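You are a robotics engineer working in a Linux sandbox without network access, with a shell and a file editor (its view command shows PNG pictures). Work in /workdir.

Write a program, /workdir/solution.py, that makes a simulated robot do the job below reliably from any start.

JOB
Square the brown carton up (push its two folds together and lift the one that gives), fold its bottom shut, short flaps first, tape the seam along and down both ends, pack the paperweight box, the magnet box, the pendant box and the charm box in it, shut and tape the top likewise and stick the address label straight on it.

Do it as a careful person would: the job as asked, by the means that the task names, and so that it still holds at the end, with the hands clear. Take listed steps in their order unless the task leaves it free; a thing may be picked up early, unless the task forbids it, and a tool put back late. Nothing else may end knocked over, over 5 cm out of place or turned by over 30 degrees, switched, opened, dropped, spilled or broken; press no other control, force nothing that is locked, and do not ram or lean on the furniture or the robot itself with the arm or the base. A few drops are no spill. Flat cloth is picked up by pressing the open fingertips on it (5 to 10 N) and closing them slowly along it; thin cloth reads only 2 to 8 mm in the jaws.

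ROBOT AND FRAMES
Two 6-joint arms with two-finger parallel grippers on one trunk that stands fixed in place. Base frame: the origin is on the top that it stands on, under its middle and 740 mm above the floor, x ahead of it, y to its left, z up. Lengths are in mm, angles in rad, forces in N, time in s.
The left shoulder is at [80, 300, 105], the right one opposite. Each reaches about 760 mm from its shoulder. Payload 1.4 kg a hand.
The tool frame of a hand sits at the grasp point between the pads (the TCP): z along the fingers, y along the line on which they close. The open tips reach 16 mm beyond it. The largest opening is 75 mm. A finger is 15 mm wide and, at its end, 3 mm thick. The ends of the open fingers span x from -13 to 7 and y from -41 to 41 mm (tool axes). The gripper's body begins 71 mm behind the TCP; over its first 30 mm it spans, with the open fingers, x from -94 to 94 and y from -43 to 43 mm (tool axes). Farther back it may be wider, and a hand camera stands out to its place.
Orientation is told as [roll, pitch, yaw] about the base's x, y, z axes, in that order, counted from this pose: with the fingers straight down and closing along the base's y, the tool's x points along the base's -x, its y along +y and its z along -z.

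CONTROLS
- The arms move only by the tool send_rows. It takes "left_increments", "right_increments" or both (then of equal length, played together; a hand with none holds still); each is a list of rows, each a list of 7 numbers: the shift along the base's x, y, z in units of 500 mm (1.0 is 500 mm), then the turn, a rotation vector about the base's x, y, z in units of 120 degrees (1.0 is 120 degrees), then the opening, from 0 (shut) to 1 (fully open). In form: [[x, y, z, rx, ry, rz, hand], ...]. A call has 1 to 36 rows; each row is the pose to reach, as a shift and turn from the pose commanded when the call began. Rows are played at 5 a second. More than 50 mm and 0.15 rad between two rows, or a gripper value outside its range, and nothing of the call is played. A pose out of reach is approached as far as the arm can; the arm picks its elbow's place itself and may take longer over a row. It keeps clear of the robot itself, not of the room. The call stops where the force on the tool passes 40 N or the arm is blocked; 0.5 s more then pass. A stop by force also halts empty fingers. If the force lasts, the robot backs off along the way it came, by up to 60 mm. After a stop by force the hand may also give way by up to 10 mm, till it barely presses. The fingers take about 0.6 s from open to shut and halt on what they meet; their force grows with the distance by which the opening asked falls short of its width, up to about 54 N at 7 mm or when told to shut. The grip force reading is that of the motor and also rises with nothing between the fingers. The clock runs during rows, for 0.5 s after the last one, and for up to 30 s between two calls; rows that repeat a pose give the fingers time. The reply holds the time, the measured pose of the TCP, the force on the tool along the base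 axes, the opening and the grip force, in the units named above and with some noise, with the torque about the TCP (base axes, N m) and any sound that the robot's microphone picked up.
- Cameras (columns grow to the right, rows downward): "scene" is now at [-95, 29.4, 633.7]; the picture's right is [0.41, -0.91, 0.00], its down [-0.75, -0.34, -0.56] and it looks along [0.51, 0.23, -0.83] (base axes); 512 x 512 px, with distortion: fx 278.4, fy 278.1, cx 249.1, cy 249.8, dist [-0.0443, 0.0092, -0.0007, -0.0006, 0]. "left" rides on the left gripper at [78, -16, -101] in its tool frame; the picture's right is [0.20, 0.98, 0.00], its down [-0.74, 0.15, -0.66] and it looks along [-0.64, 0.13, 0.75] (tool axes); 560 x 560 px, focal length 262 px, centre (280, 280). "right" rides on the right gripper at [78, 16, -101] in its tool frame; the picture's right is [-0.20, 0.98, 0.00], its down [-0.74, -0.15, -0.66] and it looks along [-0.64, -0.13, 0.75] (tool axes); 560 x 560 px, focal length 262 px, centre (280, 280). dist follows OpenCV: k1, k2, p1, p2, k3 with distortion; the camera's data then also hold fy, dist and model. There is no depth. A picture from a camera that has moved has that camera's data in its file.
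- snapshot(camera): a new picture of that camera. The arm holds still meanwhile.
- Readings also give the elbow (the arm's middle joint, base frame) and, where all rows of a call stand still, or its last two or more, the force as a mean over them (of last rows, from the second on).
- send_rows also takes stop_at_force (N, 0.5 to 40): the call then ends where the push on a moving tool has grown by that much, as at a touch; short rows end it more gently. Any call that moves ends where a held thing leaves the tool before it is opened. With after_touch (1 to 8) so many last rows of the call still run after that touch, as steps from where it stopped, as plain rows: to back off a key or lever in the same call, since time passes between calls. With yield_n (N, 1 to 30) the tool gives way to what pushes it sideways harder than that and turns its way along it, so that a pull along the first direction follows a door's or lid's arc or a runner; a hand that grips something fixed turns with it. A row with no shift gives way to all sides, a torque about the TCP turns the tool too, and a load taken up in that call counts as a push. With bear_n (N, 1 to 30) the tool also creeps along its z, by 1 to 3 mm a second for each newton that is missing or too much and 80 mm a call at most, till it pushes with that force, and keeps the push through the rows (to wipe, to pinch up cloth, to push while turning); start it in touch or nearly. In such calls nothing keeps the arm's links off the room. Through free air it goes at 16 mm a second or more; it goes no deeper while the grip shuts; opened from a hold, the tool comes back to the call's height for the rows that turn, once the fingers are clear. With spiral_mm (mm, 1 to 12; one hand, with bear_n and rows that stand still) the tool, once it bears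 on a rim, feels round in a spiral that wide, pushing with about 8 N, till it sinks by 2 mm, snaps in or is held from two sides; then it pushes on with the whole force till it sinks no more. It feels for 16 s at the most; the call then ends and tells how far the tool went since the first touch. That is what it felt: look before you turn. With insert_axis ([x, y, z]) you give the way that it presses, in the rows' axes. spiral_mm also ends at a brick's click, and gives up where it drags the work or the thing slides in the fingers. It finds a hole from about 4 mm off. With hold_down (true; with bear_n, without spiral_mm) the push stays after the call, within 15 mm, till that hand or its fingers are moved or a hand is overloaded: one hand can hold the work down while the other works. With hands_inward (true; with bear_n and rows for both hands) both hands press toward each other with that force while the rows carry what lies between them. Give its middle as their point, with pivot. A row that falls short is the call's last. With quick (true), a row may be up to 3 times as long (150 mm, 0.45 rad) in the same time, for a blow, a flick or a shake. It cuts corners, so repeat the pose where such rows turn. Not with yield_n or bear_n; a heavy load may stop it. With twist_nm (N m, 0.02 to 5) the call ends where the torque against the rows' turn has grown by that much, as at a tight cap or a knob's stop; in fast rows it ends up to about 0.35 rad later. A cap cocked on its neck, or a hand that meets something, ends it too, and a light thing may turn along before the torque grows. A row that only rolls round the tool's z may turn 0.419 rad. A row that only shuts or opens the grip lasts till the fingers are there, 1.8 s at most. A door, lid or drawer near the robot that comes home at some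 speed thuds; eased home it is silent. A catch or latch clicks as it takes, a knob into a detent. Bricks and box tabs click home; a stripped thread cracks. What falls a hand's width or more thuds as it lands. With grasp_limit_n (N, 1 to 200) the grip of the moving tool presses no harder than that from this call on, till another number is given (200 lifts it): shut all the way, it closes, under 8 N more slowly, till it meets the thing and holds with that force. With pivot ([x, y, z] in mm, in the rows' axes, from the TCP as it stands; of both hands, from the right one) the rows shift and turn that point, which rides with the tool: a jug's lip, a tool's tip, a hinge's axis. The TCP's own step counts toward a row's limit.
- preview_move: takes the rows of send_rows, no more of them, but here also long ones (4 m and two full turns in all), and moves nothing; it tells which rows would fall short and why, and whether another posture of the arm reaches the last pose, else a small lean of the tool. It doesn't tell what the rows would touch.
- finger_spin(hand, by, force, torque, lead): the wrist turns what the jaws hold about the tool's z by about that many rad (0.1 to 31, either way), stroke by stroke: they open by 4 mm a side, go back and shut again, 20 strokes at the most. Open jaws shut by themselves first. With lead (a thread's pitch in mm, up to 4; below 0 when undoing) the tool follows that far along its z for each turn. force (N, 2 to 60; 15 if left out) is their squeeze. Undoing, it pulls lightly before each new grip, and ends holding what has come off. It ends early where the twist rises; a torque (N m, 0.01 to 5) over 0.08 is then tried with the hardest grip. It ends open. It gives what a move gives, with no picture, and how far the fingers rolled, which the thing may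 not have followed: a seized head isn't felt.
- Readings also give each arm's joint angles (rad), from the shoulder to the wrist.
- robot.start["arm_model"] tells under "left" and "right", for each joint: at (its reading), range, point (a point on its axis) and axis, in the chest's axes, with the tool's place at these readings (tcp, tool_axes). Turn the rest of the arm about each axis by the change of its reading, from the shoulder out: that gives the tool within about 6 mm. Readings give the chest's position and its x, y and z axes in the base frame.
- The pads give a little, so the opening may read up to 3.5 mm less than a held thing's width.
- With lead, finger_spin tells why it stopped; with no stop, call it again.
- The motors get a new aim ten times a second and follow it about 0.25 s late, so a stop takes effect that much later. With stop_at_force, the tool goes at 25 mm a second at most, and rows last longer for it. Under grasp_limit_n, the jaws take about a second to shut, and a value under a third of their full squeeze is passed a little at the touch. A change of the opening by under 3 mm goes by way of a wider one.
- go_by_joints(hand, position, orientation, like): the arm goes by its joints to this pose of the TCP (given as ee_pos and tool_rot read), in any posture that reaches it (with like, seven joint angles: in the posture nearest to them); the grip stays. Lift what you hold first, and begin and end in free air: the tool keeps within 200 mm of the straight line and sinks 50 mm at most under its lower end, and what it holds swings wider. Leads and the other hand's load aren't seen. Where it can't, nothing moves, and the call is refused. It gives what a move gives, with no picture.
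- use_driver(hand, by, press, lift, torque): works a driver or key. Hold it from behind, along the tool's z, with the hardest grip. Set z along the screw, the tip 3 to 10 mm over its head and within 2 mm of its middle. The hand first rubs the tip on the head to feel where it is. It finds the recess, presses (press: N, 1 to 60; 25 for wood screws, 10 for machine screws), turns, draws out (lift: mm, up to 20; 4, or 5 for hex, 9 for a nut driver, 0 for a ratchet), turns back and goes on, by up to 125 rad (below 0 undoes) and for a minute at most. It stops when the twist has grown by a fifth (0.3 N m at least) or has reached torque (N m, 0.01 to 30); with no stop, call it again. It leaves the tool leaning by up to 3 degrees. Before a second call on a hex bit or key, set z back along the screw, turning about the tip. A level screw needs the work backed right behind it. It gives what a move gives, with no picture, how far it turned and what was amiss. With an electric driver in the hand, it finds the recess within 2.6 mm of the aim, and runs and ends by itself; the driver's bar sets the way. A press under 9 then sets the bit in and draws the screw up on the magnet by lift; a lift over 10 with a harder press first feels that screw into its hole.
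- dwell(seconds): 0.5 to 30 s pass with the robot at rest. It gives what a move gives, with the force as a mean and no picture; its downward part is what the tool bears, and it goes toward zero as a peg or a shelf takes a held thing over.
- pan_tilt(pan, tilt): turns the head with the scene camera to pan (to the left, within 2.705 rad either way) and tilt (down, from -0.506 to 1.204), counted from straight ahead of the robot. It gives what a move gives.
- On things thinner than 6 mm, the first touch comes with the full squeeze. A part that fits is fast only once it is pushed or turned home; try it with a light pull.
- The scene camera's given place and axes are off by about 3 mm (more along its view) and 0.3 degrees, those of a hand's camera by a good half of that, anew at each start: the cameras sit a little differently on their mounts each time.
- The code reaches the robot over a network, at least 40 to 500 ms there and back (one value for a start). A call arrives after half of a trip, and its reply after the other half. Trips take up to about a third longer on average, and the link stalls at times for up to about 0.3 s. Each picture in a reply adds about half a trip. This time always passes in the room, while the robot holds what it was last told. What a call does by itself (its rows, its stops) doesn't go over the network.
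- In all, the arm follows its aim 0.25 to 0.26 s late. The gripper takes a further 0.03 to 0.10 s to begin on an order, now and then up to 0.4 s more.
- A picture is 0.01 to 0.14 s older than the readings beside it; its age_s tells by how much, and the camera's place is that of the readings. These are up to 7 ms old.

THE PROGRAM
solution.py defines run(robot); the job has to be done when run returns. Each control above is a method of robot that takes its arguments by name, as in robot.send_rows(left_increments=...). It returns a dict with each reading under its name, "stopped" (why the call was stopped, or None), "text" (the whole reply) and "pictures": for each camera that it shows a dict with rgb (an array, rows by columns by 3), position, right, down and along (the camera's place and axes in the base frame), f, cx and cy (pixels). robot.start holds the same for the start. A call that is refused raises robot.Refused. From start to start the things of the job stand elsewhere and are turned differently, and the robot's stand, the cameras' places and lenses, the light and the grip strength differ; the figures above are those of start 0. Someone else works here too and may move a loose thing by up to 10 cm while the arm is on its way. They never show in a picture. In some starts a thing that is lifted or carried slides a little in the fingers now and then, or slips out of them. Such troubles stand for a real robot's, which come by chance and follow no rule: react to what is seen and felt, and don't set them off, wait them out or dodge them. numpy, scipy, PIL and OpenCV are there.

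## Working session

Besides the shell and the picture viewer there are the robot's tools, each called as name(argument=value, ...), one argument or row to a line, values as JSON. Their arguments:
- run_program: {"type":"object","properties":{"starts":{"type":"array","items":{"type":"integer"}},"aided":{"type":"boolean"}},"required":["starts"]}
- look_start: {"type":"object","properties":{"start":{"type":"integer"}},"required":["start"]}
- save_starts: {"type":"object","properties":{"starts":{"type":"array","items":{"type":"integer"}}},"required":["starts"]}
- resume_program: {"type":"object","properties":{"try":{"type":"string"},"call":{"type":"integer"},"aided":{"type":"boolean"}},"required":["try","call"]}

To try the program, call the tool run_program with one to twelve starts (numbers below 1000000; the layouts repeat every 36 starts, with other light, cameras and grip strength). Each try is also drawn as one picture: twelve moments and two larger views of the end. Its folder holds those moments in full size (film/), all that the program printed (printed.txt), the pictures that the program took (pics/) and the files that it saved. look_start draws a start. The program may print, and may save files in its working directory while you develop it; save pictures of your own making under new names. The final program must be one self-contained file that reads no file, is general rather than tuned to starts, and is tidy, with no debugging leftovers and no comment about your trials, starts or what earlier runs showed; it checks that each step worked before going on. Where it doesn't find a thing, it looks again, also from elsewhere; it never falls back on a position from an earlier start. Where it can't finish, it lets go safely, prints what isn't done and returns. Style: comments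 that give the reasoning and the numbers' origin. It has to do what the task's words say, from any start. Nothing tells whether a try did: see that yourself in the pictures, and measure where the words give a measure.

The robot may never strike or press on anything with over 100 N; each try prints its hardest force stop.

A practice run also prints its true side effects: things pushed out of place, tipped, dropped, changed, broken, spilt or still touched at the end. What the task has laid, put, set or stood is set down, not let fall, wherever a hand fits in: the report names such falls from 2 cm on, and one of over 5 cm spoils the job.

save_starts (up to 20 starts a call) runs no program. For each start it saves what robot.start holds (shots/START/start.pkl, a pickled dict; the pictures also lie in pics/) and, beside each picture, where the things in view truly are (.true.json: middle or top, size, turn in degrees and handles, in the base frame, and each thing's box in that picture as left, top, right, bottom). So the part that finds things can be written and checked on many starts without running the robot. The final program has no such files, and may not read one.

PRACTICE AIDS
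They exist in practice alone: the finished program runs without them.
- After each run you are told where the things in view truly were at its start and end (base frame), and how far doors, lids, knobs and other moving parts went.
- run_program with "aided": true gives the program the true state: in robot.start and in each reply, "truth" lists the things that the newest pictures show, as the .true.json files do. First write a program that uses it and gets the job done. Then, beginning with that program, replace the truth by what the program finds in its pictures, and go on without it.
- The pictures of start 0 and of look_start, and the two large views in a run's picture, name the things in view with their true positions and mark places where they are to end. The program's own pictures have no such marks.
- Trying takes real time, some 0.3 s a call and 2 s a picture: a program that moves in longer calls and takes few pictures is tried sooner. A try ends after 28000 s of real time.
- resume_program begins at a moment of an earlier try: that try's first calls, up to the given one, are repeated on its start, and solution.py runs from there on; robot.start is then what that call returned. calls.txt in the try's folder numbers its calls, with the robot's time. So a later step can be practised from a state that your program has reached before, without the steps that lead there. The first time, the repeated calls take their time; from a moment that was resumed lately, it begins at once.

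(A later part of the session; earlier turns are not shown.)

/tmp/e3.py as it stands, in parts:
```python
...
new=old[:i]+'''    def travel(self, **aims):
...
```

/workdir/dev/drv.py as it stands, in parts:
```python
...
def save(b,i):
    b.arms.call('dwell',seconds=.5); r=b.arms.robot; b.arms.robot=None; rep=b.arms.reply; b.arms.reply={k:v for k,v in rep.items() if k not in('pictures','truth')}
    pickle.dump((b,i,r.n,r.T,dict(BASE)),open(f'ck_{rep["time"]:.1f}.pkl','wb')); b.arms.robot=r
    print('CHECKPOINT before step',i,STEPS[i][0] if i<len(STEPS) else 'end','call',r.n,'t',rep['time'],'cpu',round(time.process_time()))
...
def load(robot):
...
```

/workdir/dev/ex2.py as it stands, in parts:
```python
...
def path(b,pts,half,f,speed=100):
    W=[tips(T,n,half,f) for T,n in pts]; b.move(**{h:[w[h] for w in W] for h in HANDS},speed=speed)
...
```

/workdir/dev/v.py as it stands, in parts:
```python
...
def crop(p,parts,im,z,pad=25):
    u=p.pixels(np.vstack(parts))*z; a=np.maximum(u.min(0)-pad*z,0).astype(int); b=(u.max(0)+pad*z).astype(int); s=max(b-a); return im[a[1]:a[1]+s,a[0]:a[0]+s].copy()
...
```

```bash
cd /workdir && sed -n 548,578p runs/117_start3053/calls.txt; ls runs/117_start3053/pics | grep png | tail -40; grep -n "def " src/f_tools.py src/g_run.py | head -80
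```

```text
548 897.8 s send_rows
549 898.6 s send_rows
550 898.8 s snapshot
551 899.0 s snapshot
552 900.5 s send_rows
553 901.5 s send_rows
554 903.8 s send_rows
555 905.6 s send_rows
556 905.7 s snapshot
557 905.9 s snapshot
558 909.0 s send_rows
559 909.8 s go_by_joints
560 910.6 s go_by_joints
561 911.9 s send_rows
562 913.2 s send_rows
563 913.3 s snapshot
564 915.0 s pan_tilt
565 915.1 s snapshot
566 917.1 s send_rows
567 919.0 s send_rows
568 920.0 s send_rows
569 921.3 s send_rows
570 922.3 s send_rows
571 924.1 s send_rows
572 925.6 s send_rows
573 927.2 s pan_tilt
574 927.3 s snapshot
575 927.5 s snapshot
576 929.3 s send_rows
577 930.2 s send_rows
578 932.3 s pan_tilt
514_left.png
517_scene.png
520_scene.png
521_left.png
531_scene.png
536_scene.png
537_scene.png
555_scene.png
556_scene.png
557_scene.png
564_scene.png
568_scene.png
570_scene.png
572_scene.png
574_scene.png
576_scene.png
577_left.png
581_scene.png
582_left.png
587_left.png
588_scene.png
594_left.png
596_scene.png
605_scene.png
606_left.png
610_scene.png
612_scene.png
614_scene.png
615_scene.png
617_scene.png
619_scene.png
620_left.png
624_scene.png
625_left.png
630_left.png
631_scene.png
640_scene.png
641_left.png
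642_scene.png
643_scene.png
src/f_tools.py:5:def pick_up(bench, hand, name, grip, widths, squeeze):
src/f_tools.py:29:def gun_grip(pose):
src/f_tools.py:34:def gun_in_tool(points, slip=np.zeros(4)):
src/f_tools.py:44:def take_gun(bench):
src/f_tools.py:52:def gun_slip(bench):
src/f_tools.py:61:def put_gun(bench, pose):
src/f_tools.py:76:def how_gun_lies(bench, pictures):
src/f_tools.py:91:def tip_gun_over(bench, pose, edge):
src/f_tools.py:97:    def way(yaw, lean):
src/f_tools.py:108:def recover_gun(bench):
src/f_tools.py:122:def make_room(bench):
src/f_tools.py:129:        def cost(pose):
src/f_tools.py:143:def hold_shut(bench):
src/f_tools.py:149:    def aim(height, gap, yaw, force):
src/f_tools.py:161:def let_go_of_top(bench):
src/f_tools.py:166:def roll_tape(bench):
src/f_tools.py:174:    def gun(x, z, pitch, push=0 * X):
src/f_tools.py:177:    def where():
src/f_tools.py:241:def tape_shows(picture, line, across):
src/f_tools.py:249:def seam_is_taped(bench):
src/f_tools.py:254:def inspect_tape(bench):
src/f_tools.py:270:def tape(bench):
src/f_tools.py:287:def slot_aim(pose, side, x, y, z, gap=0):
src/f_tools.py:292:def packing_pose(bench):
src/f_tools.py:299:def free_slots(bench):
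src/f_tools.py:303:def pack_one(bench, name):
src/f_tools.py:307:    def grips(pose):
src/f_tools.py:310:    def grip(pose):
src/f_tools.py:330:def pack(bench):
src/f_tools.py:350:def label_grip(pose, side, z, pitch, gap, x=47, y=18):
src/f_tools.py:357:def over_carton(bench, side, z, gap=0, x=45):
src/f_tools.py:366:def hanging_label(bench, side):
src/f_tools.py:372:    def shape(pose):
src/f_tools.py:381:def take_label(bench):
src/f_tools.py:385:    def cost(side, pitch):
src/f_tools.py:416:def label_press(bench, x, height=0):
src/f_tools.py:422:def lay_label(bench):
src/f_tools.py:433:    def straight(aim):
src/f_tools.py:446:def stick_label(bench):
src/f_tools.py:467:def shove_carton(bench):
src/f_tools.py:475:        def room(y):
src/f_tools.py:492:def tidy_up(bench):
src/g_run.py:22:def set_down(bench):
src/g_run.py:42:def clear_hands(bench, keep=None):
src/g_run.py:60:def work(bench, steps):
src/g_run.py:87:def run(robot):
```

```bash
cd /workdir && cat src/g_run.py
```

```text
# ---------------------------------------------------------------- the job

STEPS = [('finding the things', get_bearings),
         ('making room', make_room),
         ('laying the flat carton in front', lay_flat_carton),  #DEV
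         ('squaring the carton up', square_up),
         ('standing it bottom up', stand_on_top_flaps),
         ('folding the short bottom flaps', fold_short_flaps),
         ('folding the long bottom flaps', shut),
         ('taping the bottom', tape),
         ('turning the carton upright', turn_upright),
         ('packing the goods', pack),
         ('folding the short top flaps', fold_short_flaps),
         ('folding the long top flaps', shut),
         ('taping the top', tape),
         ('sticking the label on', stick_label),
         ('putting the board and the gun back', tidy_up)]


def set_down(bench):
    """Lays what is carried back where it was taken from."""
    arms, (hand, name, pose, aim) = bench.arms, bench.carrying
    if arms.gap(hand) < 10 and name != 'label':         # it has slipped out, and is looked for from there
        bench.release()
        if name == 'gun':
            bench.lose_gun(arms.point(hand))
        else:
            bench.note(name, np.r_[arms.point(hand)[:2], pose[2:]])
    elif name == 'gun':
        put_gun(bench, pose)
    else:
        arms.travel(**{hand: aim.but(90 * UP)})
        arms.move(**{hand: aim}, speed=70)
        arms.grip(hand, 75)
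        bench.release()
        bench.note(name, pose)
        arms.move(**{hand: aim.but(90 * UP, gap=75)})


def clear_hands(bench, keep=None):
    """Ends all pressing, takes the hands out of the work and empties them, without letting anything fall."""
    arms = bench.arms
    if 'carton' in bench.pose:      # flaps may have sprung up
        parts = [part for form, pose in bench.guesses() for part in KINDS[form].shape(pose)]
        arms.blocks['carton'] = Block([np.vstack(parts)], bench.pose['carton'][2])
    for h in HANDS:
        pinches = arms.gap(h) > arms.aim[h].gap + 1 and not (bench.carrying and bench.carrying[0] == h)
        with contextlib.suppress(Trouble):
            arms.move(**{h: Aim(arms.point(h), arms.axes(h), min(arms.gap(h) + 12, 75) if pinches else None)}, rest=2)
    for h in HANDS * 2:         # one hand may have to go before the other can
        with contextlib.suppress(Trouble):
            arms.withdraw(h)
    if bench.carrying and bench.carrying[1] != keep:
        set_down(bench)
    arms.travel(**PARK)


def work(bench, steps):
    """Does the steps in their order. One that fails is begun again from empty hands and a new look at all things."""
    failures = Trouble, bench.arms.robot.Refused, ValueError        # the last: no pose to choose from, or a fit without data
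    for done, (name, step) in enumerate(steps):
        bench.maybe = []
        for bench.tries in range(5):
            bench.arms.margin = 25 + 8 * bench.tries        # that leads to other poses than those that failed
            try:
                if bench.tries:
                    clear_hands(bench, keep='label')        # it would stick wherever it was laid
                if bench.gun_fell is not None:
                    recover_gun(bench)
                if bench.tries and 'carton' in bench.pose:
                    bench.review()
                step(bench)
                break
            except failures as trouble:
                print(f'While {name}: {trouble}.')
        else:
            try:
                clear_hands(bench)
            except failures as trouble:
                print(f'While letting go: {trouble}.')
            print('Not done:', '; '.join(name for name, _ in steps[done:]) + '.')
            return


def run(robot):
    work(Bench(robot), STEPS)
```

```bash
cd /workdir && sed -n 1,142p src/f_tools.py; sed -n 287,350p src/f_tools.py; sed -n 465,540p src/f_tools.py
```

```text
# ---------------------------------------------------------------- picking up and putting down

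def pick_up(bench, hand, name, grip, widths, squeeze):
    """Grips a thing from above at the aim grip(pose) and lifts it. It is looked at from close by at the last
    moment, since it may have been moved."""
    arms = bench.arms
    for _ in range(4):
        before = bench.pose[name].copy()
        aim = grip(before)
        arms.travel(**{hand: aim.but(100 * UP + 35 * aim.R[:, 0])})      # the camera looks to the tool's -x
        if norm((bench.see(name, hand) - before)[:3] * vec(1, 1, 100)) < 25:
            break
    aim = grip(bench.pose[name])
    arms.travel(**{hand: aim.but(75 * UP)})
    extra = arms.settle(LEVEL, **{hand: aim.but(50 * UP)})[hand]
    bench.confirm([name], hand, within=12)
    arms.move(**{hand: aim.but(extra)}, speed=70)
    miss = aim.p - arms.point(hand)
    check(abs(miss[2]) < 12, f'a finger has landed on the {name}')
    arms.move(**{hand: aim.but(extra + miss)}, rest=1)
    arms.grip(hand, 0, grasp_limit_n=squeeze)
    check(widths[0] < arms.gap(hand) < widths[1], f'the {name} is not in the jaws')
    bench.carrying = hand, name, bench.pose[name], aim.but(gap=0)
    bench.forget(name)


def gun_grip(pose):
    """The handle is gripped at its front end, next to the gun's centre of weight, with the tool's x to the roller."""
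    return Aim(at(pose, *GUN_GRIP[:2], 12), down(pose[2] + np.pi), 60)


def gun_in_tool(points, slip=np.zeros(4)):
    """Points of the gun in the tool frame; slip is its shift in the jaws and its turn about their closing line."""
    return (points - GUN_GRIP) * vec(1, -1, -1) @ turn(slip[3] * Y).T + slip[:3]


GUN_BALLS = np.array([(77 + 26 * np.cos(t), -26 + 26 * np.sin(t), 0, 33) for t in np.arange(8) * np.pi / 4]
                     + [(x, y, z, 16) for x, y in ((181, 32), (168, 5)) for z in (-12, 12)]
                     + [(145, 10, 0, 30), (-30, 0, 0, 16), (-65, 0, 0, 16), (-100, 0, 0, 16)])


def take_gun(bench):
    arms = bench.arms
    pick_up(bench, 'left', 'gun', gun_grip, (13, 27), NO_LIMIT)
    bench.home.setdefault('gun', bench.carrying[2])
    arms.load['left'], arms.held['left'] = (4.5, vec(45, 0, 0)), GUN_BALLS
    arms.move(left=bench.carrying[3].but(110 * UP))


def gun_slip(bench):
    """How the gun sits in the jaws, from its red parts as the left hand's camera and the head's see them."""
    p, R = chain('left', bench.arms.joints('left'))[:2]
    slip, overlap = fit(bench.look_at_load('left', 'left', 'scene'), 'red', lambda slip: [p + gun_in_tool(part, slip) @ R.T for part in GUN_RED],
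                        np.zeros(4), (1, .3, 1, .012), cells=(4, 2))
    check(overlap > .5, 'the gun is not in the hand')
    return slip


def put_gun(bench, pose):
    arms, aim = bench.arms, gun_grip(pose).but(gap=0)
    slip = gun_slip(bench)
    aim = aim.but(R=aim.R @ turn(-slip[3] * Y), at=TIP + slip[:3])
    arms.travel(left=aim.but(100 * UP))
    extra = arms.settle(LEVEL, left=aim.but(20 * UP))['left']
    arms.move(left=aim.but(extra - 2 * UP), speed=50)
    bench.release()
    arms.move(left=aim.but(extra), rest=1)
    arms.grip('left', 60)
    bench.note('gun', pose)
    arms.move(left=aim.but(100 * UP, gap=60))
    bench.see('gun', 'left')


def how_gun_lies(bench, pictures):
    """The fallen gun's pose and edge. Its handle looks the same however it lies, so the search starts from that."""
    front, right, left = bench.arms.table
    others = [part for name, pose in bench.pose.items() for part in bench.kind(name).bulk(pose) if name != 'label']
    fits = []
    for spot in search(pictures, 30, [('red', [slab((0, 0), 0, 130, 22, 0, 0)], [])], (0, front, right, left)):
        for edge, a in itertools.product((0, 1, -1), (spot[2], spot[2] + np.pi)):
            guess = np.r_[(spot + 88 * heading(a))[:2], a]
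            fits.append((*fit(pictures, 'gun', lambda pose: fallen_gun(pose, edge), guess, (1, 1, .008), others), edge))
    pose, overlap, edge = max(fits, key=lambda option: option[1])
    print('gun lies', [(p[:2].round(), round(p[2] / DEG), round(o, 2), e) for p, o, e in sorted(fits, key=lambda o: -o[1])[:5]])  #DEV
    check(overlap > .7, 'the fallen gun is not to be seen')
    return pose, edge


def tip_gun_over(bench, pose, edge):
    """Tips the standing gun onto its plate. The fingertip rises as it pushes the roll's face, like that face as it
    tips; a level push would only slide the gun."""
    arms, roll, toward = bench.arms, fallen_gun(pose, edge)[1].mean(0), pose[2] + edge * np.pi / 2
    arms.blocks['gun'] = plain_block(pose, pose[2], 310, 60, 115)

    def way(yaw, lean):
        return [Aim(roll + x * heading(toward) + z * UP, down(toward + yaw * DEG, lean * DEG, toward), 0)
                for x, z in ((-62, 90), (-62, -14), (10, 42), (45, 42), (45, 90))]

    hand, stance = min(itertools.product(HANDS, ((180, 0), (90, 25), (-90, 25), (0, 45))), key=lambda option: option[1][1] + arms.crowding(
        *({option[0]: aim} for aim in way(*option[1])), touching=('gun',)))
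    arms.travel(**{hand: way(*stance)[0]})
    arms.move(**{hand: way(*stance)[1:]}, speed=60)
    bench.lose_gun(at(pose, 0, 60 * edge))


def recover_gun(bench):
    """Looks at the fallen gun from all round, and lays it flat if it has come to stand on an edge."""
    for attempt in range(3):
        pictures = bench.eyes.tour('left', [bench.gun_fell] * 2, (4, 1 + bench.tries))
        pose, edge = how_gun_lies(bench, pictures + bench.eyes.look_round())
        if not edge:
            break
        check(attempt < 2, 'the fallen gun does not lie down')
        tip_gun_over(bench, pose, edge)
    bench.note('gun', pose)
    bench.gun_fell = None
    bench.arms.travel(**PARK)


def make_room(bench):
    """The carton needs the middle of the table. The board is slid toward the right edge, and a gun that lies there
    is laid aside to the left; both go back at the end."""
    arms, (front, right, left) = bench.arms, bench.arms.table
    if arms.blocks['board'].floor()[:, 1].max() > -300:
        slide_board(bench, vec(min(320, front - 70), max(right + 70, -450)))     # its middle stays 70 mm from the edges
    if arms.blocks['gun'].floor()[:, 1].min() < 200:
        def cost(pose):
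            body = gun_shape(pose, [GUN_ROLL, slab((125, -35), 0, 58, 56, 2, 56)])       # the handle may overhang
            edge = (vec(front, left) - np.vstack(body)[:, :2].max(0)).min()
            room = bench.room(Block(gun_bulk(pose), pose[2]), 'gun')
            return 10 * max(18 - min(edge, room), 0) ** 2 + max(480 - pose[1], 0)

        places = sorted((vec(x, y, a * DEG) for x in range(200, 341, 20) for y in range(260, 521, 10) for a in (170, 180, 190, 200)), key=cost)
        place = min(places[:20], key=lambda pose: cost(pose) + arms.crowding({'left': gun_grip(pose)}, touching=('gun',)))
        take_gun(bench)
        put_gun(bench, place)


# ---------------------------------------------------------------- taping

def slot_aim(pose, side, x, y, z, gap=0):
    """The right hand in the carton, its jaws along the seam and its camera out over the long flap on one side."""
    return Aim(at(pose, x, side * y, z), down(pose[2] - side * np.pi / 2), gap)


def packing_pose(bench):
    """The heading at which the right wrist can turn to both sides of the carton, and both hands fold its short flaps."""
    return min((vec(bench.work_x(x, 'upright'), bench.work_y(), a * DEG) for x in (280, 295) for a in range(50, 76, 5)), key=lambda pose: bench.arms.crowding(
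        *({'right': slot_aim(pose, side, x, 40, z)} for side in (1, -1) for x, z in ((50, 40), (-30, 85), (0, 150))),
        short_flaps(bench, pose, 0), short_flaps(bench, pose, (130, 172)), touching=('carton',), alone=True))


def free_slots(bench):
    return [slot for slot in SLOTS if slot not in bench.packed.values()]


def pack_one(bench, name):
    arms = bench.arms
    side, x0, x1 = slot = free_slots(bench)[0]

    def grips(pose):
        return [Aim(at(pose, z=pose[3] + 40 - GOOD_GRIP) - 8 * heading(a), down(a), 75) for a in pose[2] + np.arange(4) * np.pi / 2]

    def grip(pose):
        return min(grips(pose), key=lambda aim: 10 * abs(reach('right', aim)[0][5]) + arms.crowding(
            {'right': aim}, {'right': aim.but(100 * UP + 35 * aim.R[:, 0])}, touching=(name, 'board')))

    pose = bench.see('carton')
    pick_up(bench, 'right', name, grip, (34, 60), 22)       # on its side it is 40 mm wide; the full squeeze would crack it
    arms.held['right'] = np.array([(x - 8, y, 36 - GOOD_GRIP, 22) for x in (-13, 13) for y in (-13, 13)], float)
    arms.move(right=bench.carrying[3].but(90 * UP))
    arms.travel(right=slot_aim(pose, side, x0 / 2, 30, 225))
    arms.move(right=[slot_aim(pose, side, x0 / 2, 34, 160), slot_aim(pose, side, x0, 40, 110)], speed=100)
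    arms.move(right=[slot_aim(pose, side, x0, 46, 85), slot_aim(pose, side, x1, 45, 54), slot_aim(pose, side, x1, 45, 38)], speed=60, rest=1)
    highest = 76 if bench.tries else 62     # it may have to rest on a good that has slipped in; there is room for two
    check(arms.point('right')[2] < highest, f'the {name} does not go down into the carton')
    arms.grip('right', 62)
    bench.release()
    bench.packed[name] = slot
    arms.move(right=[slot_aim(pose, side, x1, 44, 90, 62), slot_aim(pose, side, x1 / 2, 38, 150, 50),
                     slot_aim(pose, side, 0, 30, 205, 50)], speed=100)


def pack(bench):
    carton = bench.pose['carton']
    inside = plain_block(carton, carton[2], LONG, SHORT, BODY)
    for name in GOODS:      # one that has slipped from the fingers may have landed in the carton
        if name in bench.pose and inside.gaps(vec([*bench.pose[name][:2], 0, 0]))[0] < -10:
            bench.packed[name] = min(free_slots(bench), key=lambda slot: norm(at(carton, slot[2], 45 * slot[0]) - at(bench.pose[name])))
            bench.forget(name)
    if not bench.packed:
        swing(bench, packing_pose(bench))
    bench.arms.travel(left=PARK['left'])
    for name in GOODS:
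        if name not in bench.packed:
            pack_one(bench, name)
    bench.arms.travel(right=PARK['right'])
    bench.arms.grip('right', 50, grasp_limit_n=NO_LIMIT)
    bench.see('carton')


# ---------------------------------------------------------------- the label

def label_grip(pose, side, z, pitch, gap, x=47, y=18):
# ---------------------------------------------------------------- tidying up

def shove_carton(bench):
    """Pushes the finished carton along the table, till the places of the board and the gun are free again."""
    arms = bench.arms
    homes = [Block(KINDS[name].bulk(pose), pose[2]) for name, pose in bench.home.items()
             if name != 'carton' and norm(pose[:2] - bench.pose[name][:2]) > 30]
    for attempt in range(3):
        pose = bench.see('carton').copy()

        def room(y):
            block = plain_block((pose[0], y), pose[2], LONG + CARD, SHORT + CARD, BODY)
            return min([bench.room(block, 'carton') + 15] + [home.gaps(block.floor()).min() for home in homes])

        if room(pose[1]) > 15:
            return
        shift = min(np.arange(-350., 351, 10), key=lambda d: abs(d) + 20 * max(35 - room(pose[1] + d), 0))
        hand, s = HANDS[int(shift > 0)], np.sign(shift)
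        push = Aim(at(pose, 0, -s * (SHORT + CARD) / 2, 55), down(pose[2] + s * np.pi / 2, 35 * DEG), 75)
        away = -s * heading(pose[2] + np.pi / 2)
        arms.travel(**{HANDS[hand == 'left']: PARK[HANDS[hand == 'left']], hand: push.but(25 * away + 70 * UP)})
        arms.move(**{hand: [push.but(20 * away), push]}, speed=80)
        arms.settle(LEVEL, **{hand: push.but(shift * Y)})
        arms.move(**{hand: [push.but(shift * Y + 20 * away), push.but(shift * Y + 40 * away + 90 * UP)]})
        bench.note('carton', pose + shift * np.eye(7)[1])


def tidy_up(bench):
    shove_carton(bench)
    if 'board' in bench.home:
        slide_board(bench, bench.home['board'])
    for _ in range(3):
        if norm((bench.see('gun') - bench.home['gun']) * vec(1, 1, 100)) > 25:
            take_gun(bench)
            put_gun(bench, bench.home['gun'])
    bench.arms.travel(**PARK)
```

```bash
cd /workdir && python - <<'E'
from PIL import Image, ImageDraw
d='runs/117_start3053/pics/'
fs=['581_scene','587_left','588_scene','594_left','596_scene','605_scene','606_left','610_scene']
W=Image.new('RGB',(1600,800))
for k,f in enumerate(fs):
    im=Image.open(d+f+'.png').convert('RGB').resize((400,400))
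    ImageDraw.Draw(im).text((4,4),f,fill=(255,255,0)); W.paste(im,(400*(k%4),400*(k//4)))
W.save('pics/m2.png')
E
head -c 600 runs/117_start3053/pics/596_scene.json
```

```text
{"position": [-87.2, 0.1, 635.4], "right": [0.0013, -1.0, 0.0], "down": [-0.8126, -0.0011, -0.5828], "along": [0.5828, 0.0008, -0.8126], "f": 267.2, "cx": 249.1, "cy": 249.8, "fy": 266.9, "dist": [-0.0443, 0.0092, -0.0007, -0.0006, 0], "model": "radial", "age_s": 0.022}
```

View /workdir/pics/m2.png

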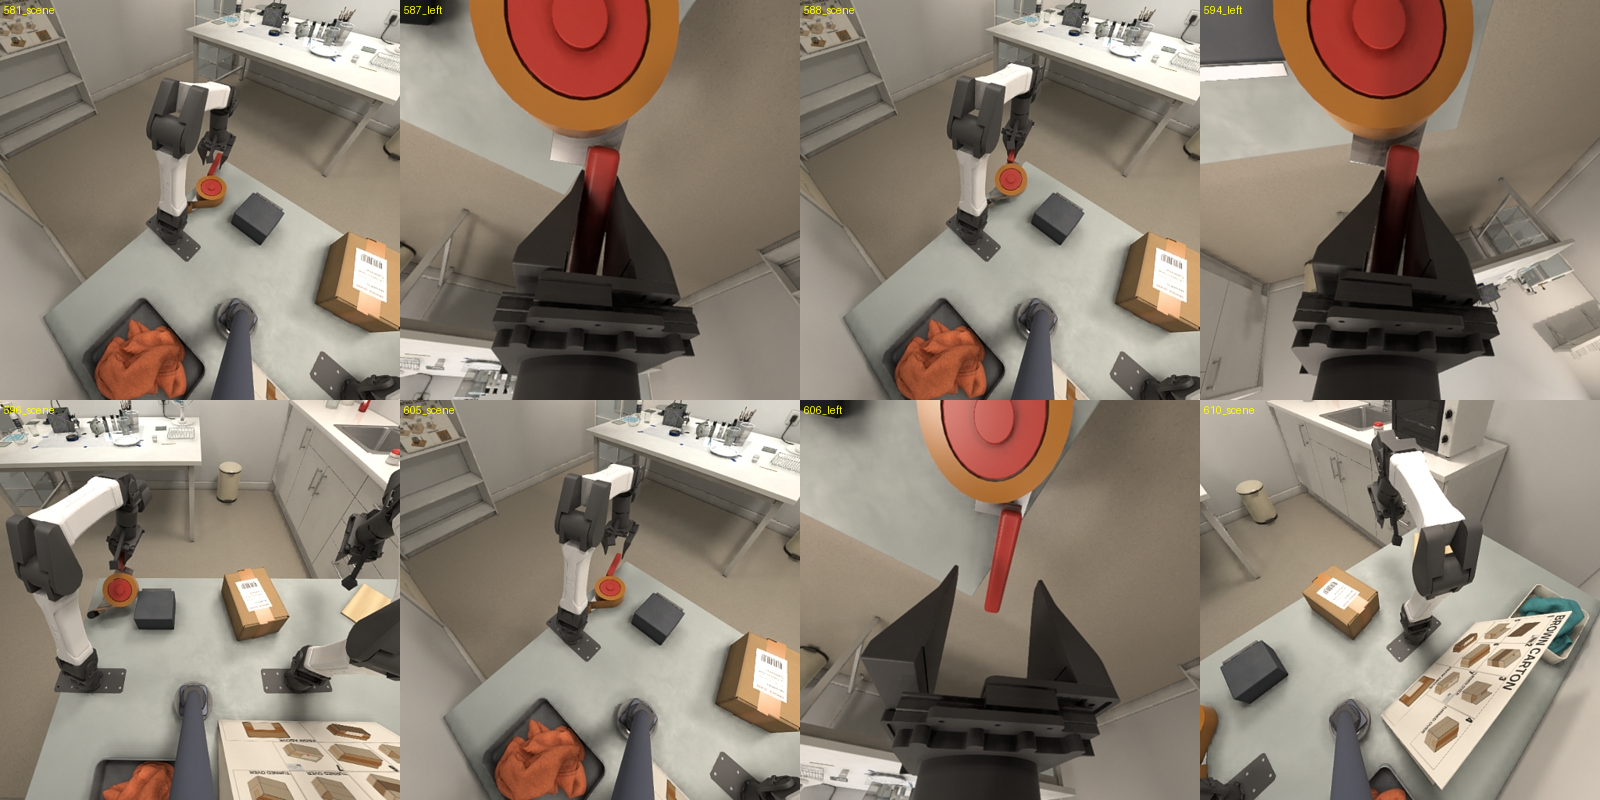

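```bash
cd /workdir && cat > dev/packed.py <<'E'
"""montage of the last head picture in which goods still show (just before the top is shut)"""
import sys,glob,os,json,cv2
from PIL import Image, ImageDraw
import numpy as np
D=sorted(glob.glob(f'/workdir/runs/{int(sys.argv[1]):03d}_start*'))
W=Image.new('RGB',(4*400,((len(D)+3)//4)*300))
for k,d in enumerate(D):
    f=sorted(glob.glob(d+'/pics/*_scene.png'),key=lambda f:int(os.path.basename(f).split('_')[0]))
    f=[x for x in f if abs(json.load(open(x[:-4]+'.json'))['along'][1])<.1]
    best=None
    for x in f:
        im=Image.open(x).convert('RGB').crop((136,170,376,350))
        h=cv2.cvtColor(np.array(im),cv2.COLOR_RGB2HSV)
        m=(h[...,0]>32)&(h[...,0]<130)&(h[...,1]>110)&(h[...,2]>50)
        if m.sum()>25: best=x,im
    im=best[1].resize((400,300),Image.LANCZOS)
    ImageDraw.Draw(im).text((4,4),d.split('start')[1]+' '+os.path.basename(best[0]),fill=(255,255,0)); W.paste(im,(400*(k%4),300*(k//4)))
W.save('/workdir/pics/m2.png')
E
python dev/packed.py 117; python -c "
import glob
for r in (112,117): print(r,sorted(int(d.split('start')[1])%36 for d in glob.glob(f'runs/{r}_start*')))"
```

```text
112 [0, 3, 5, 10, 11, 16, 19, 22, 25, 27, 29, 34]
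117 [1, 7, 11, 13, 16, 19, 24, 26, 28, 29, 32, 34]
```

View /workdir/pics/m2.png

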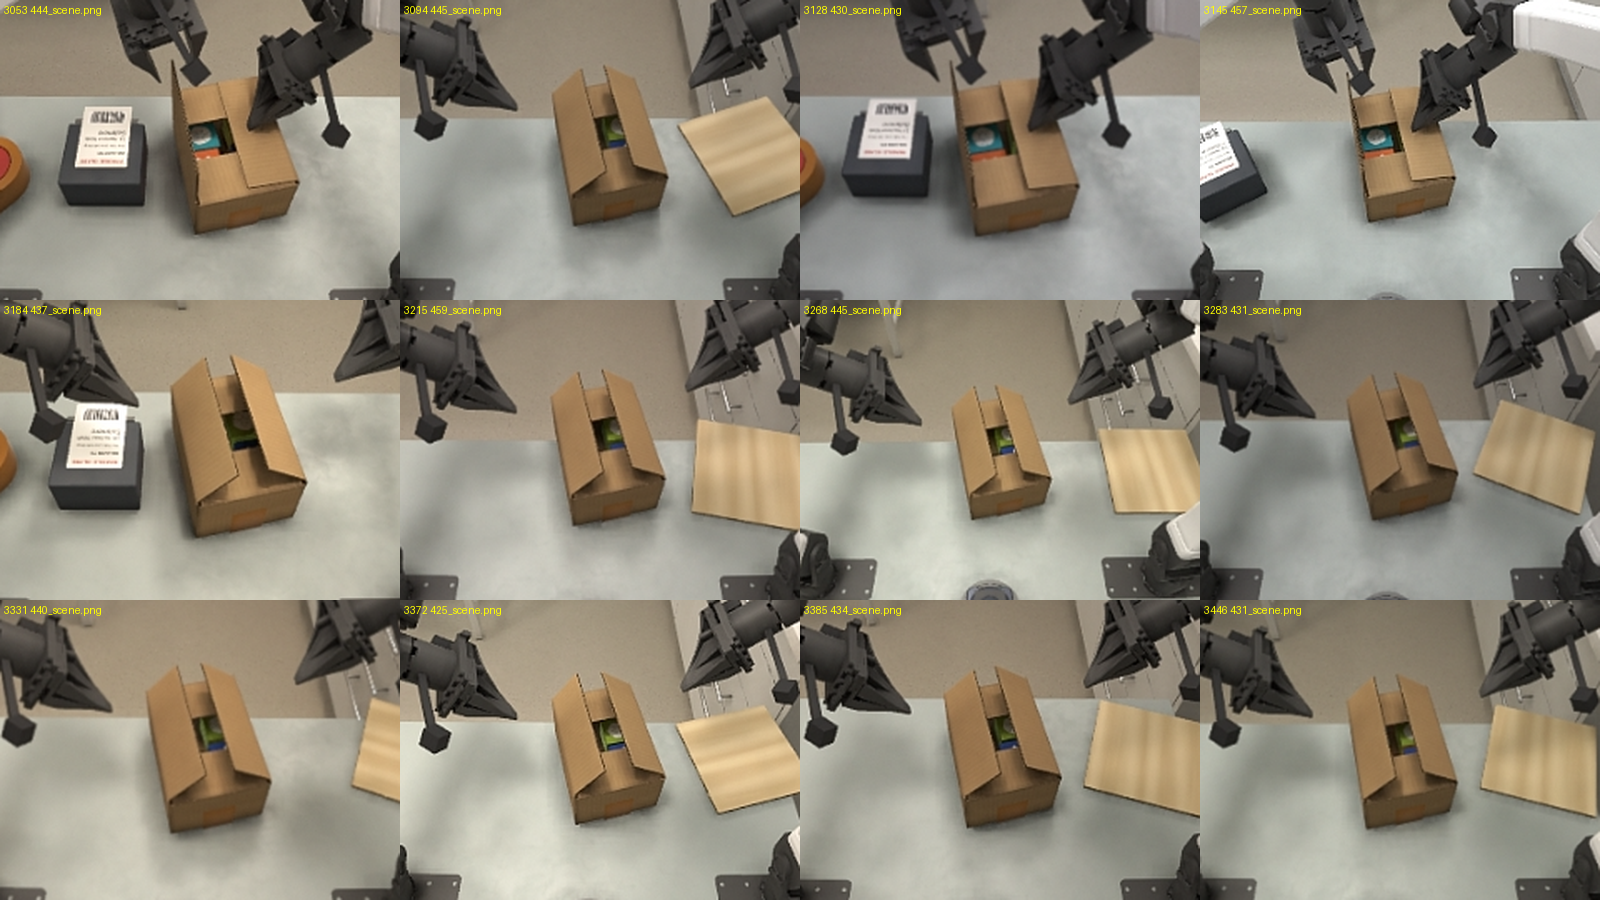

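```bash
cd /workdir && python - <<'E'
s=open('dev/packed.py').read()
s=s.replace("if m.sum()>25: best=x,im","c=[((h[...,0]>a)&(h[...,0]<=b)&m).sum() for a,b in ((32,70),(70,100),(100,130))]\n        if min(c)>6: seen.append((x,im,sum(c)))").replace("best=None","seen=[]").replace("    im=best[1]","    best=max(seen[-2:],key=lambda s:s[2])\n    im=best[1]")
open('dev/packed.py','w').write(s)
E
python dev/packed.py 117; python -c "
print([(4032+37*k+((l-(4032+37*k))%36),l) for k,l in enumerate([2,4,6,8,9,12,14,15,17,20,23,31])])"
```

```text
[(4034, 2), (4072, 4), (4110, 6), (4148, 8), (4185, 9), (4224, 12), (4262, 14), (4299, 15), (4337, 17), (4376, 20), (4415, 23), (4459, 31)]
```

View /workdir/pics/m2.png

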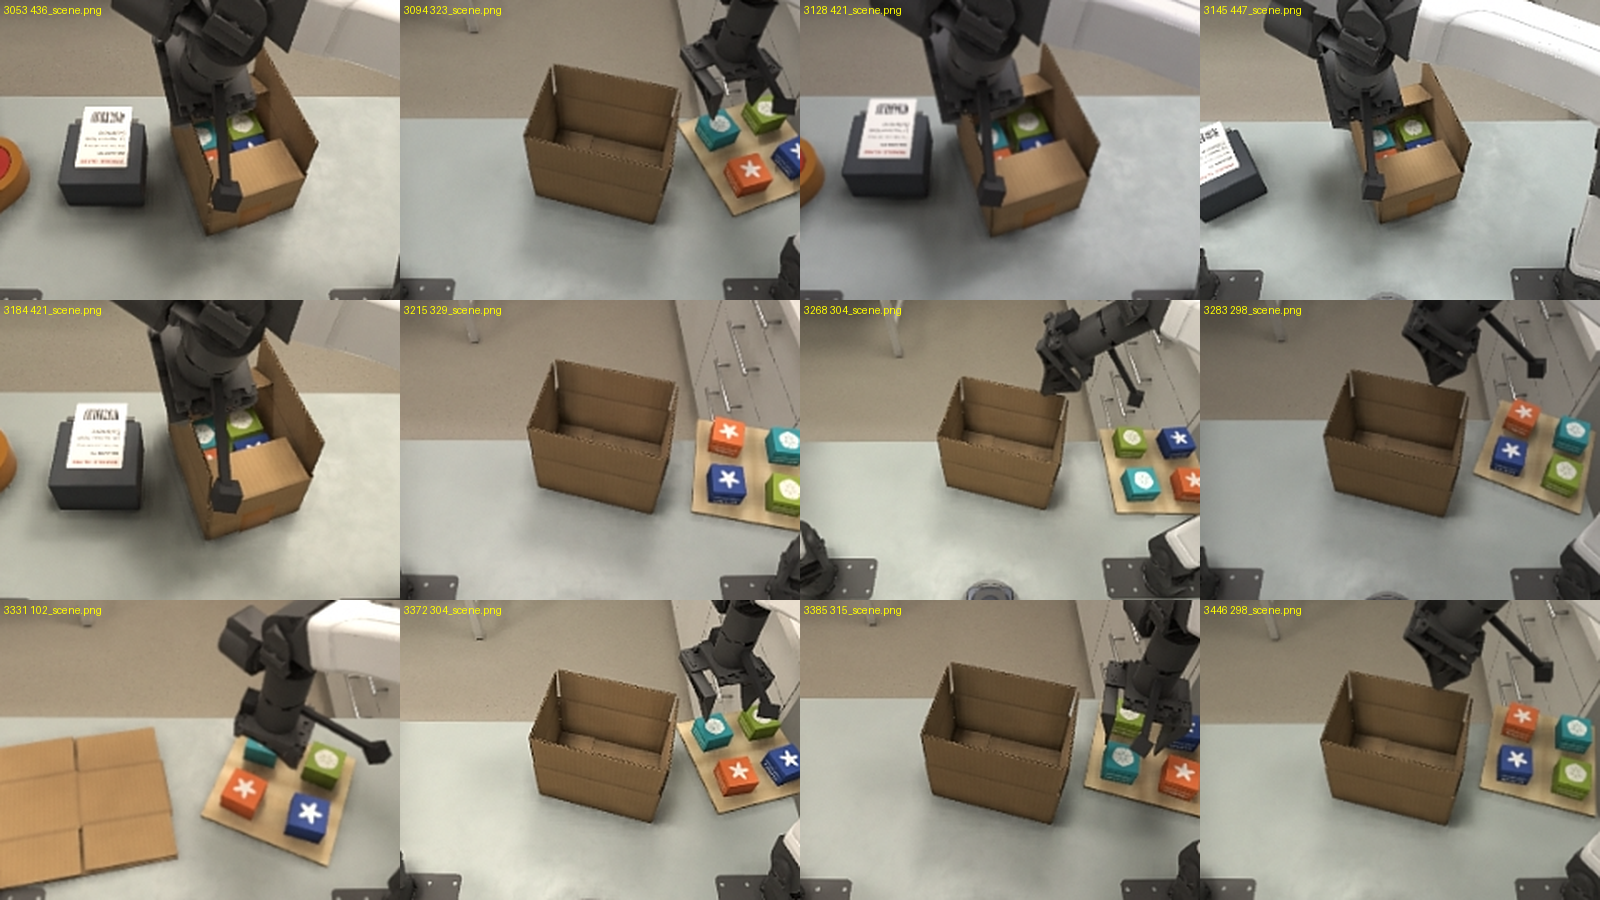

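run_program(
  starts=[4034,4072,4110,4148,4185,4224,4262,4299,4337,4376,4415,4459],
)

```text
start 4034: the program ran to its end; ended at 906 s after 546 calls; force stops 0; side effects: none; picture: runs/118_start4034/film.png
truly, at the start (base frame, mm): paperweight box middle [362.0, -132.0, 28.0], turned 105.0 degrees; brown carton inside top [346.0, 175.0, 74.0], turned 94.0 degrees; magnet box middle [340.0, -35.0, 28.0], turned 97.0 degrees; pendant box middle [264.0, -154.0, 28.0], turned 100.0 degrees; charm box middle [242.0, -56.0, 28.0], turned 108.0 degrees; address label middle [319.0, 660.0, 75.0], turned 121.0 degrees; brown carton back bottom flap middle [378.0, 317.0, 11.0], turned to 0.0 degrees (shut 90.0, open 0.0); brown carton back wall middle [292.0, 312.0, 11.0], turned to 178.0 degrees (shut 90.0, open 0.0); brown carton front bottom flap middle [388.0, 178.0, 2.0], turned to 0.0 degrees (shut 90.0, open 0.0); brown carton left bottom flap middle [386.0, 147.0, 8.0], turned to 0.0 degrees (shut 90.0, open 0.0); brown carton left wall middle [303.0, 142.0, 8.0], turned to 2.0 degrees (shut 90.0, open 0.0); brown carton back top flap middle [206.0, 306.0, 11.0], turned to 0.0 degrees (shut 90.0, open 0.0); goods board middle [302.0, -94.0, 4.0], turned 102.0 degrees; brown carton front top flap middle [215.0, 166.0, 2.0], turned to 0.0 degrees (shut 90.0, open 0.0); brown carton left top flap middle [221.0, 136.0, 8.0], turned to 0.0 degrees (shut 90.0, open 0.0); red tape gun middle [224.0, 468.0, 29.0], turned -176.0 degrees
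truly, at the end (base frame, mm): brown carton middle [311.0, 69.0, 52.0], turned -169.0 degrees; address label middle [290.0, 138.0, 105.0], turned -82.0 degrees; red tape gun middle [218.0, 474.0, 29.0], turned -176.0 degrees; brown carton back top flap middle [284.0, 174.0, 103.0], turned to 90.1 degrees (shut 90.0, open 0.0); brown carton back wall middle [278.0, 209.0, 52.0], turned to 92.8 degrees (shut 90.0, open 0.0); label feeder middle [297.0, 647.0, 38.0], turned 121.0 degrees; brown carton right top flap middle [229.0, 128.0, 98.0], turned to 91.2 degrees (shut 90.0, open 0.0); brown carton front top flap middle [304.0, 104.0, 103.0], turned to 90.3 degrees (shut 90.0, open 0.0); brown carton right wall middle [194.0, 120.0, 52.0], turned to 87.2 degrees (shut 90.0, open 0.0); goods board middle [313.0, -101.0, 4.0], turned 102.0 degrees
truly, parts that move: brown carton back bottom flap turns from 90 (shut) to 0 (open) degrees: 0 at the start, -0.7 to 90.5 on the way, 90 at the end; brown carton back wall turns from 90 (shut) to 0 (open) degrees: 178 at the start, 45 to 178 on the way, 92.8 at the end; brown carton front bottom flap turns from 90 (shut) to 0 (open) degrees: 0 at the start, -0.2 to 90.5 on the way, 90 at the end; brown carton left bottom flap turns from 90 (shut) to 0 (open) degrees: 0 at the start, 0 to 172 on the way, 89.7 at the end; brown carton left wall turns from 90 (shut) to 0 (open) degrees: 2 at the start, 2 to 135 on the way, 87.2 at the end; brown carton back top flap turns from 90 (shut) to 0 (open) degrees: 0 at the start, -1.3 to 90.3 on the way, 90.1 at the end; brown carton front top flap turns from 90 (shut) to 0 (open) degrees: 0 at the start, 0 to 90.4 on the way, 90.3 at the end; brown carton left top flap turns from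 90 (shut) to 0 (open) degrees: 0 at the start, -1.5 to 134.3 on the way, 90 at the end

start 4072: the program ran to its end; ended at 857 s after 542 calls; force stops 0; side effects: none; picture: runs/118_start4072/film.png
truly, at the start (base frame, mm): paperweight box middle [161.0, -94.0, 28.0], turned -88.0 degrees; brown carton inside top [272.0, 210.0, 74.0], turned 90.0 degrees; magnet box middle [159.0, -194.0, 28.0], turned -96.0 degrees; pendant box middle [261.0, -96.0, 28.0], turned -93.0 degrees; charm box middle [259.0, -196.0, 28.0], turned -85.0 degrees; address label middle [258.0, 675.0, 75.0], turned 90.0 degrees; brown carton back bottom flap middle [313.0, 350.0, 11.0], turned to 0.0 degrees (shut 90.0, open 0.0); brown carton front bottom flap middle [313.0, 210.0, 2.0], turned to 0.0 degrees (shut 90.0, open 0.0); brown carton left bottom flap middle [309.0, 180.0, 8.0], turned to 0.0 degrees (shut 90.0, open 0.0); brown carton back wall middle [227.0, 350.0, 11.0], turned to 178.0 degrees (shut 90.0, open 0.0); brown carton left wall middle [227.0, 180.0, 8.0], turned to 2.0 degrees (shut 90.0, open 0.0); goods board middle [210.0, -145.0, 4.0], turned -91.0 degrees; brown carton back top flap middle [141.0, 350.0, 11.0], turned to 0.0 degrees (shut 90.0, open 0.0); brown carton front top flap middle [141.0, 210.0, 2.0], turned to 0.0 degrees (shut 90.0, open 0.0); brown carton left top flap middle [145.0, 180.0, 8.0], turned to 0.0 degrees (shut 90.0, open 0.0); red tape gun middle [192.0, 535.0, 29.0], turned 180.0 degrees
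truly, at the end (base frame, mm): brown carton middle [307.0, 22.0, 52.0], turned -169.0 degrees; address label middle [286.0, 94.0, 105.0], turned -77.0 degrees; red tape gun middle [185.0, 535.0, 29.0], turned 180.0 degrees; brown carton back wall middle [273.0, 162.0, 52.0], turned to 92.8 degrees (shut 90.0, open 0.0); brown carton back top flap middle [280.0, 127.0, 103.0], turned to 90.1 degrees (shut 90.0, open 0.0); label feeder middle [232.0, 675.0, 38.0], turned 90.0 degrees; goods board middle [214.0, -143.0, 4.0], turned -90.0 degrees; brown carton right top flap middle [224.0, 81.0, 98.0], turned to 91.2 degrees (shut 90.0, open 0.0); brown carton front top flap middle [300.0, 57.0, 103.0], turned to 90.3 degrees (shut 90.0, open 0.0); brown carton right wall middle [190.0, 73.0, 52.0], turned to 87.2 degrees (shut 90.0, open 0.0)
truly, parts that move: brown carton back bottom flap turns from 90 (shut) to 0 (open) degrees: 0 at the start, -0.6 to 90.3 on the way, 90 at the end; brown carton front bottom flap turns from 90 (shut) to 0 (open) degrees: 0 at the start, 0 to 90.4 on the way, 90.1 at the end; brown carton left bottom flap turns from 90 (shut) to 0 (open) degrees: 0 at the start, 0 to 172 on the way, 89.7 at the end; brown carton back wall turns from 90 (shut) to 0 (open) degrees: 178 at the start, 45 to 178 on the way, 92.8 at the end; brown carton left wall turns from 90 (shut) to 0 (open) degrees: 2 at the start, 2 to 135 on the way, 87.2 at the end; brown carton back top flap turns from 90 (shut) to 0 (open) degrees: 0 at the start, -1.1 to 90.3 on the way, 90.1 at the end; brown carton front top flap turns from 90 (shut) to 0 (open) degrees: 0 at the start, -0.2 to 90.4 on the way, 90.3 at the end; brown carton left top flap turns from 90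 (shut) to 0 (open) degrees: 0 at the start, -1.5 to 124.5 on the way, 90 at the end

start 4110: the program ran to its end; ended at 939 s after 535 calls; force stops 0; side effects: none; picture: runs/118_start4110/film.png
truly, at the start (base frame, mm): paperweight box middle [196.0, -59.0, 28.0], turned -20.0 degrees; brown carton inside top [268.0, 227.0, 74.0], turned 97.0 degrees; magnet box middle [288.0, -99.0, 28.0], turned -28.0 degrees; pendant box middle [236.0, 33.0, 28.0], turned -25.0 degrees; charm box middle [328.0, -7.0, 28.0], turned -17.0 degrees; address label middle [247.0, 696.0, 75.0], turned 72.0 degrees; brown carton front bottom flap middle [309.0, 232.0, 2.0], turned to 0.0 degrees (shut 90.0, open 0.0); brown carton back bottom flap middle [293.0, 371.0, 11.0], turned to 0.0 degrees (shut 90.0, open 0.0); brown carton left bottom flap middle [309.0, 201.0, 8.0], turned to 0.0 degrees (shut 90.0, open 0.0); brown carton left wall middle [227.0, 192.0, 8.0], turned to 2.0 degrees (shut 90.0, open 0.0); brown carton back wall middle [207.0, 361.0, 11.0], turned to 178.0 degrees (shut 90.0, open 0.0); brown carton front top flap middle [138.0, 212.0, 2.0], turned to 0.0 degrees (shut 90.0, open 0.0); brown carton left top flap middle [145.0, 182.0, 8.0], turned to 0.0 degrees (shut 90.0, open 0.0); brown carton back top flap middle [122.0, 351.0, 11.0], turned to 0.0 degrees (shut 90.0, open 0.0); goods board middle [262.0, -33.0, 4.0], turned -23.0 degrees; red tape gun middle [174.0, 530.0, 29.0], turned -173.0 degrees
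truly, at the end (base frame, mm): brown carton middle [314.0, 167.0, 52.0], turned -168.0 degrees; address label middle [290.0, 237.0, 105.0], turned -76.0 degrees; brown carton back top flap middle [285.0, 271.0, 103.0], turned to 90.2 degrees (shut 90.0, open 0.0); brown carton back wall middle [278.0, 306.0, 52.0], turned to 92.8 degrees (shut 90.0, open 0.0); brown carton right top flap middle [231.0, 224.0, 98.0], turned to 91.5 degrees (shut 90.0, open 0.0); brown carton front top flap middle [307.0, 202.0, 103.0], turned to 90.3 degrees (shut 90.0, open 0.0); red tape gun middle [168.0, 531.0, 29.0], turned -173.0 degrees; brown carton right wall middle [196.0, 215.0, 52.0], turned to 87.2 degrees (shut 90.0, open 0.0); label feeder middle [222.0, 704.0, 38.0], turned 73.0 degrees
truly, parts that move: brown carton front bottom flap turns from 90 (shut) to 0 (open) degrees: 0 at the start, -0.1 to 90.4 on the way, 90 at the end; brown carton back bottom flap turns from 90 (shut) to 0 (open) degrees: 0 at the start, -0.9 to 90.4 on the way, 90 at the end; brown carton left bottom flap turns from 90 (shut) to 0 (open) degrees: 0 at the start, 0 to 172 on the way, 89.7 at the end; brown carton left wall turns from 90 (shut) to 0 (open) degrees: 2 at the start, 2 to 135 on the way, 87.2 at the end; brown carton back wall turns from 90 (shut) to 0 (open) degrees: 178 at the start, 45 to 178 on the way, 92.8 at the end; brown carton front top flap turns from 90 (shut) to 0 (open) degrees: 0 at the start, -0.1 to 90.4 on the way, 90.3 at the end; brown carton left top flap turns from 90 (shut) to 0 (open) degrees: 0 at the start, -1.5 to 129 on the way, 90 at the end; brown carton back top flap turns from 90 (shut) to 0 (open) degrees: 0 at the start, -1.2 to 90.4 on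 the way, 90.2 at the end

start 4148: the program ran to its end; ended at 967 s after 565 calls; force stops 0; side effects: none; picture: runs/118_start4148/film.png
truly, at the start (base frame, mm): paperweight box middle [284.0, -157.0, 28.0], turned 77.0 degrees; brown carton inside top [293.0, 163.0, 74.0], turned 99.0 degrees; magnet box middle [313.0, -61.0, 28.0], turned 69.0 degrees; pendant box middle [188.0, -129.0, 28.0], turned 72.0 degrees; charm box middle [217.0, -33.0, 28.0], turned 80.0 degrees; address label middle [308.0, 623.0, 75.0], turned 89.0 degrees; brown carton back bottom flap middle [313.0, 308.0, 11.0], turned to 0.0 degrees (shut 90.0, open 0.0); brown carton front bottom flap middle [335.0, 170.0, 2.0], turned to 0.0 degrees (shut 90.0, open 0.0); brown carton left bottom flap middle [335.0, 139.0, 8.0], turned to 0.0 degrees (shut 90.0, open 0.0); brown carton back wall middle [228.0, 295.0, 11.0], turned to 178.0 degrees (shut 90.0, open 0.0); brown carton left wall middle [254.0, 127.0, 8.0], turned to 2.0 degrees (shut 90.0, open 0.0); goods board middle [251.0, -95.0, 4.0], turned 74.0 degrees; brown carton back top flap middle [143.0, 282.0, 11.0], turned to 0.0 degrees (shut 90.0, open 0.0); red tape gun middle [200.0, 472.0, 29.0], turned 176.0 degrees; brown carton front top flap middle [164.0, 143.0, 2.0], turned to 0.0 degrees (shut 90.0, open 0.0); brown carton left top flap middle [173.0, 114.0, 8.0], turned to 0.0 degrees (shut 90.0, open 0.0)
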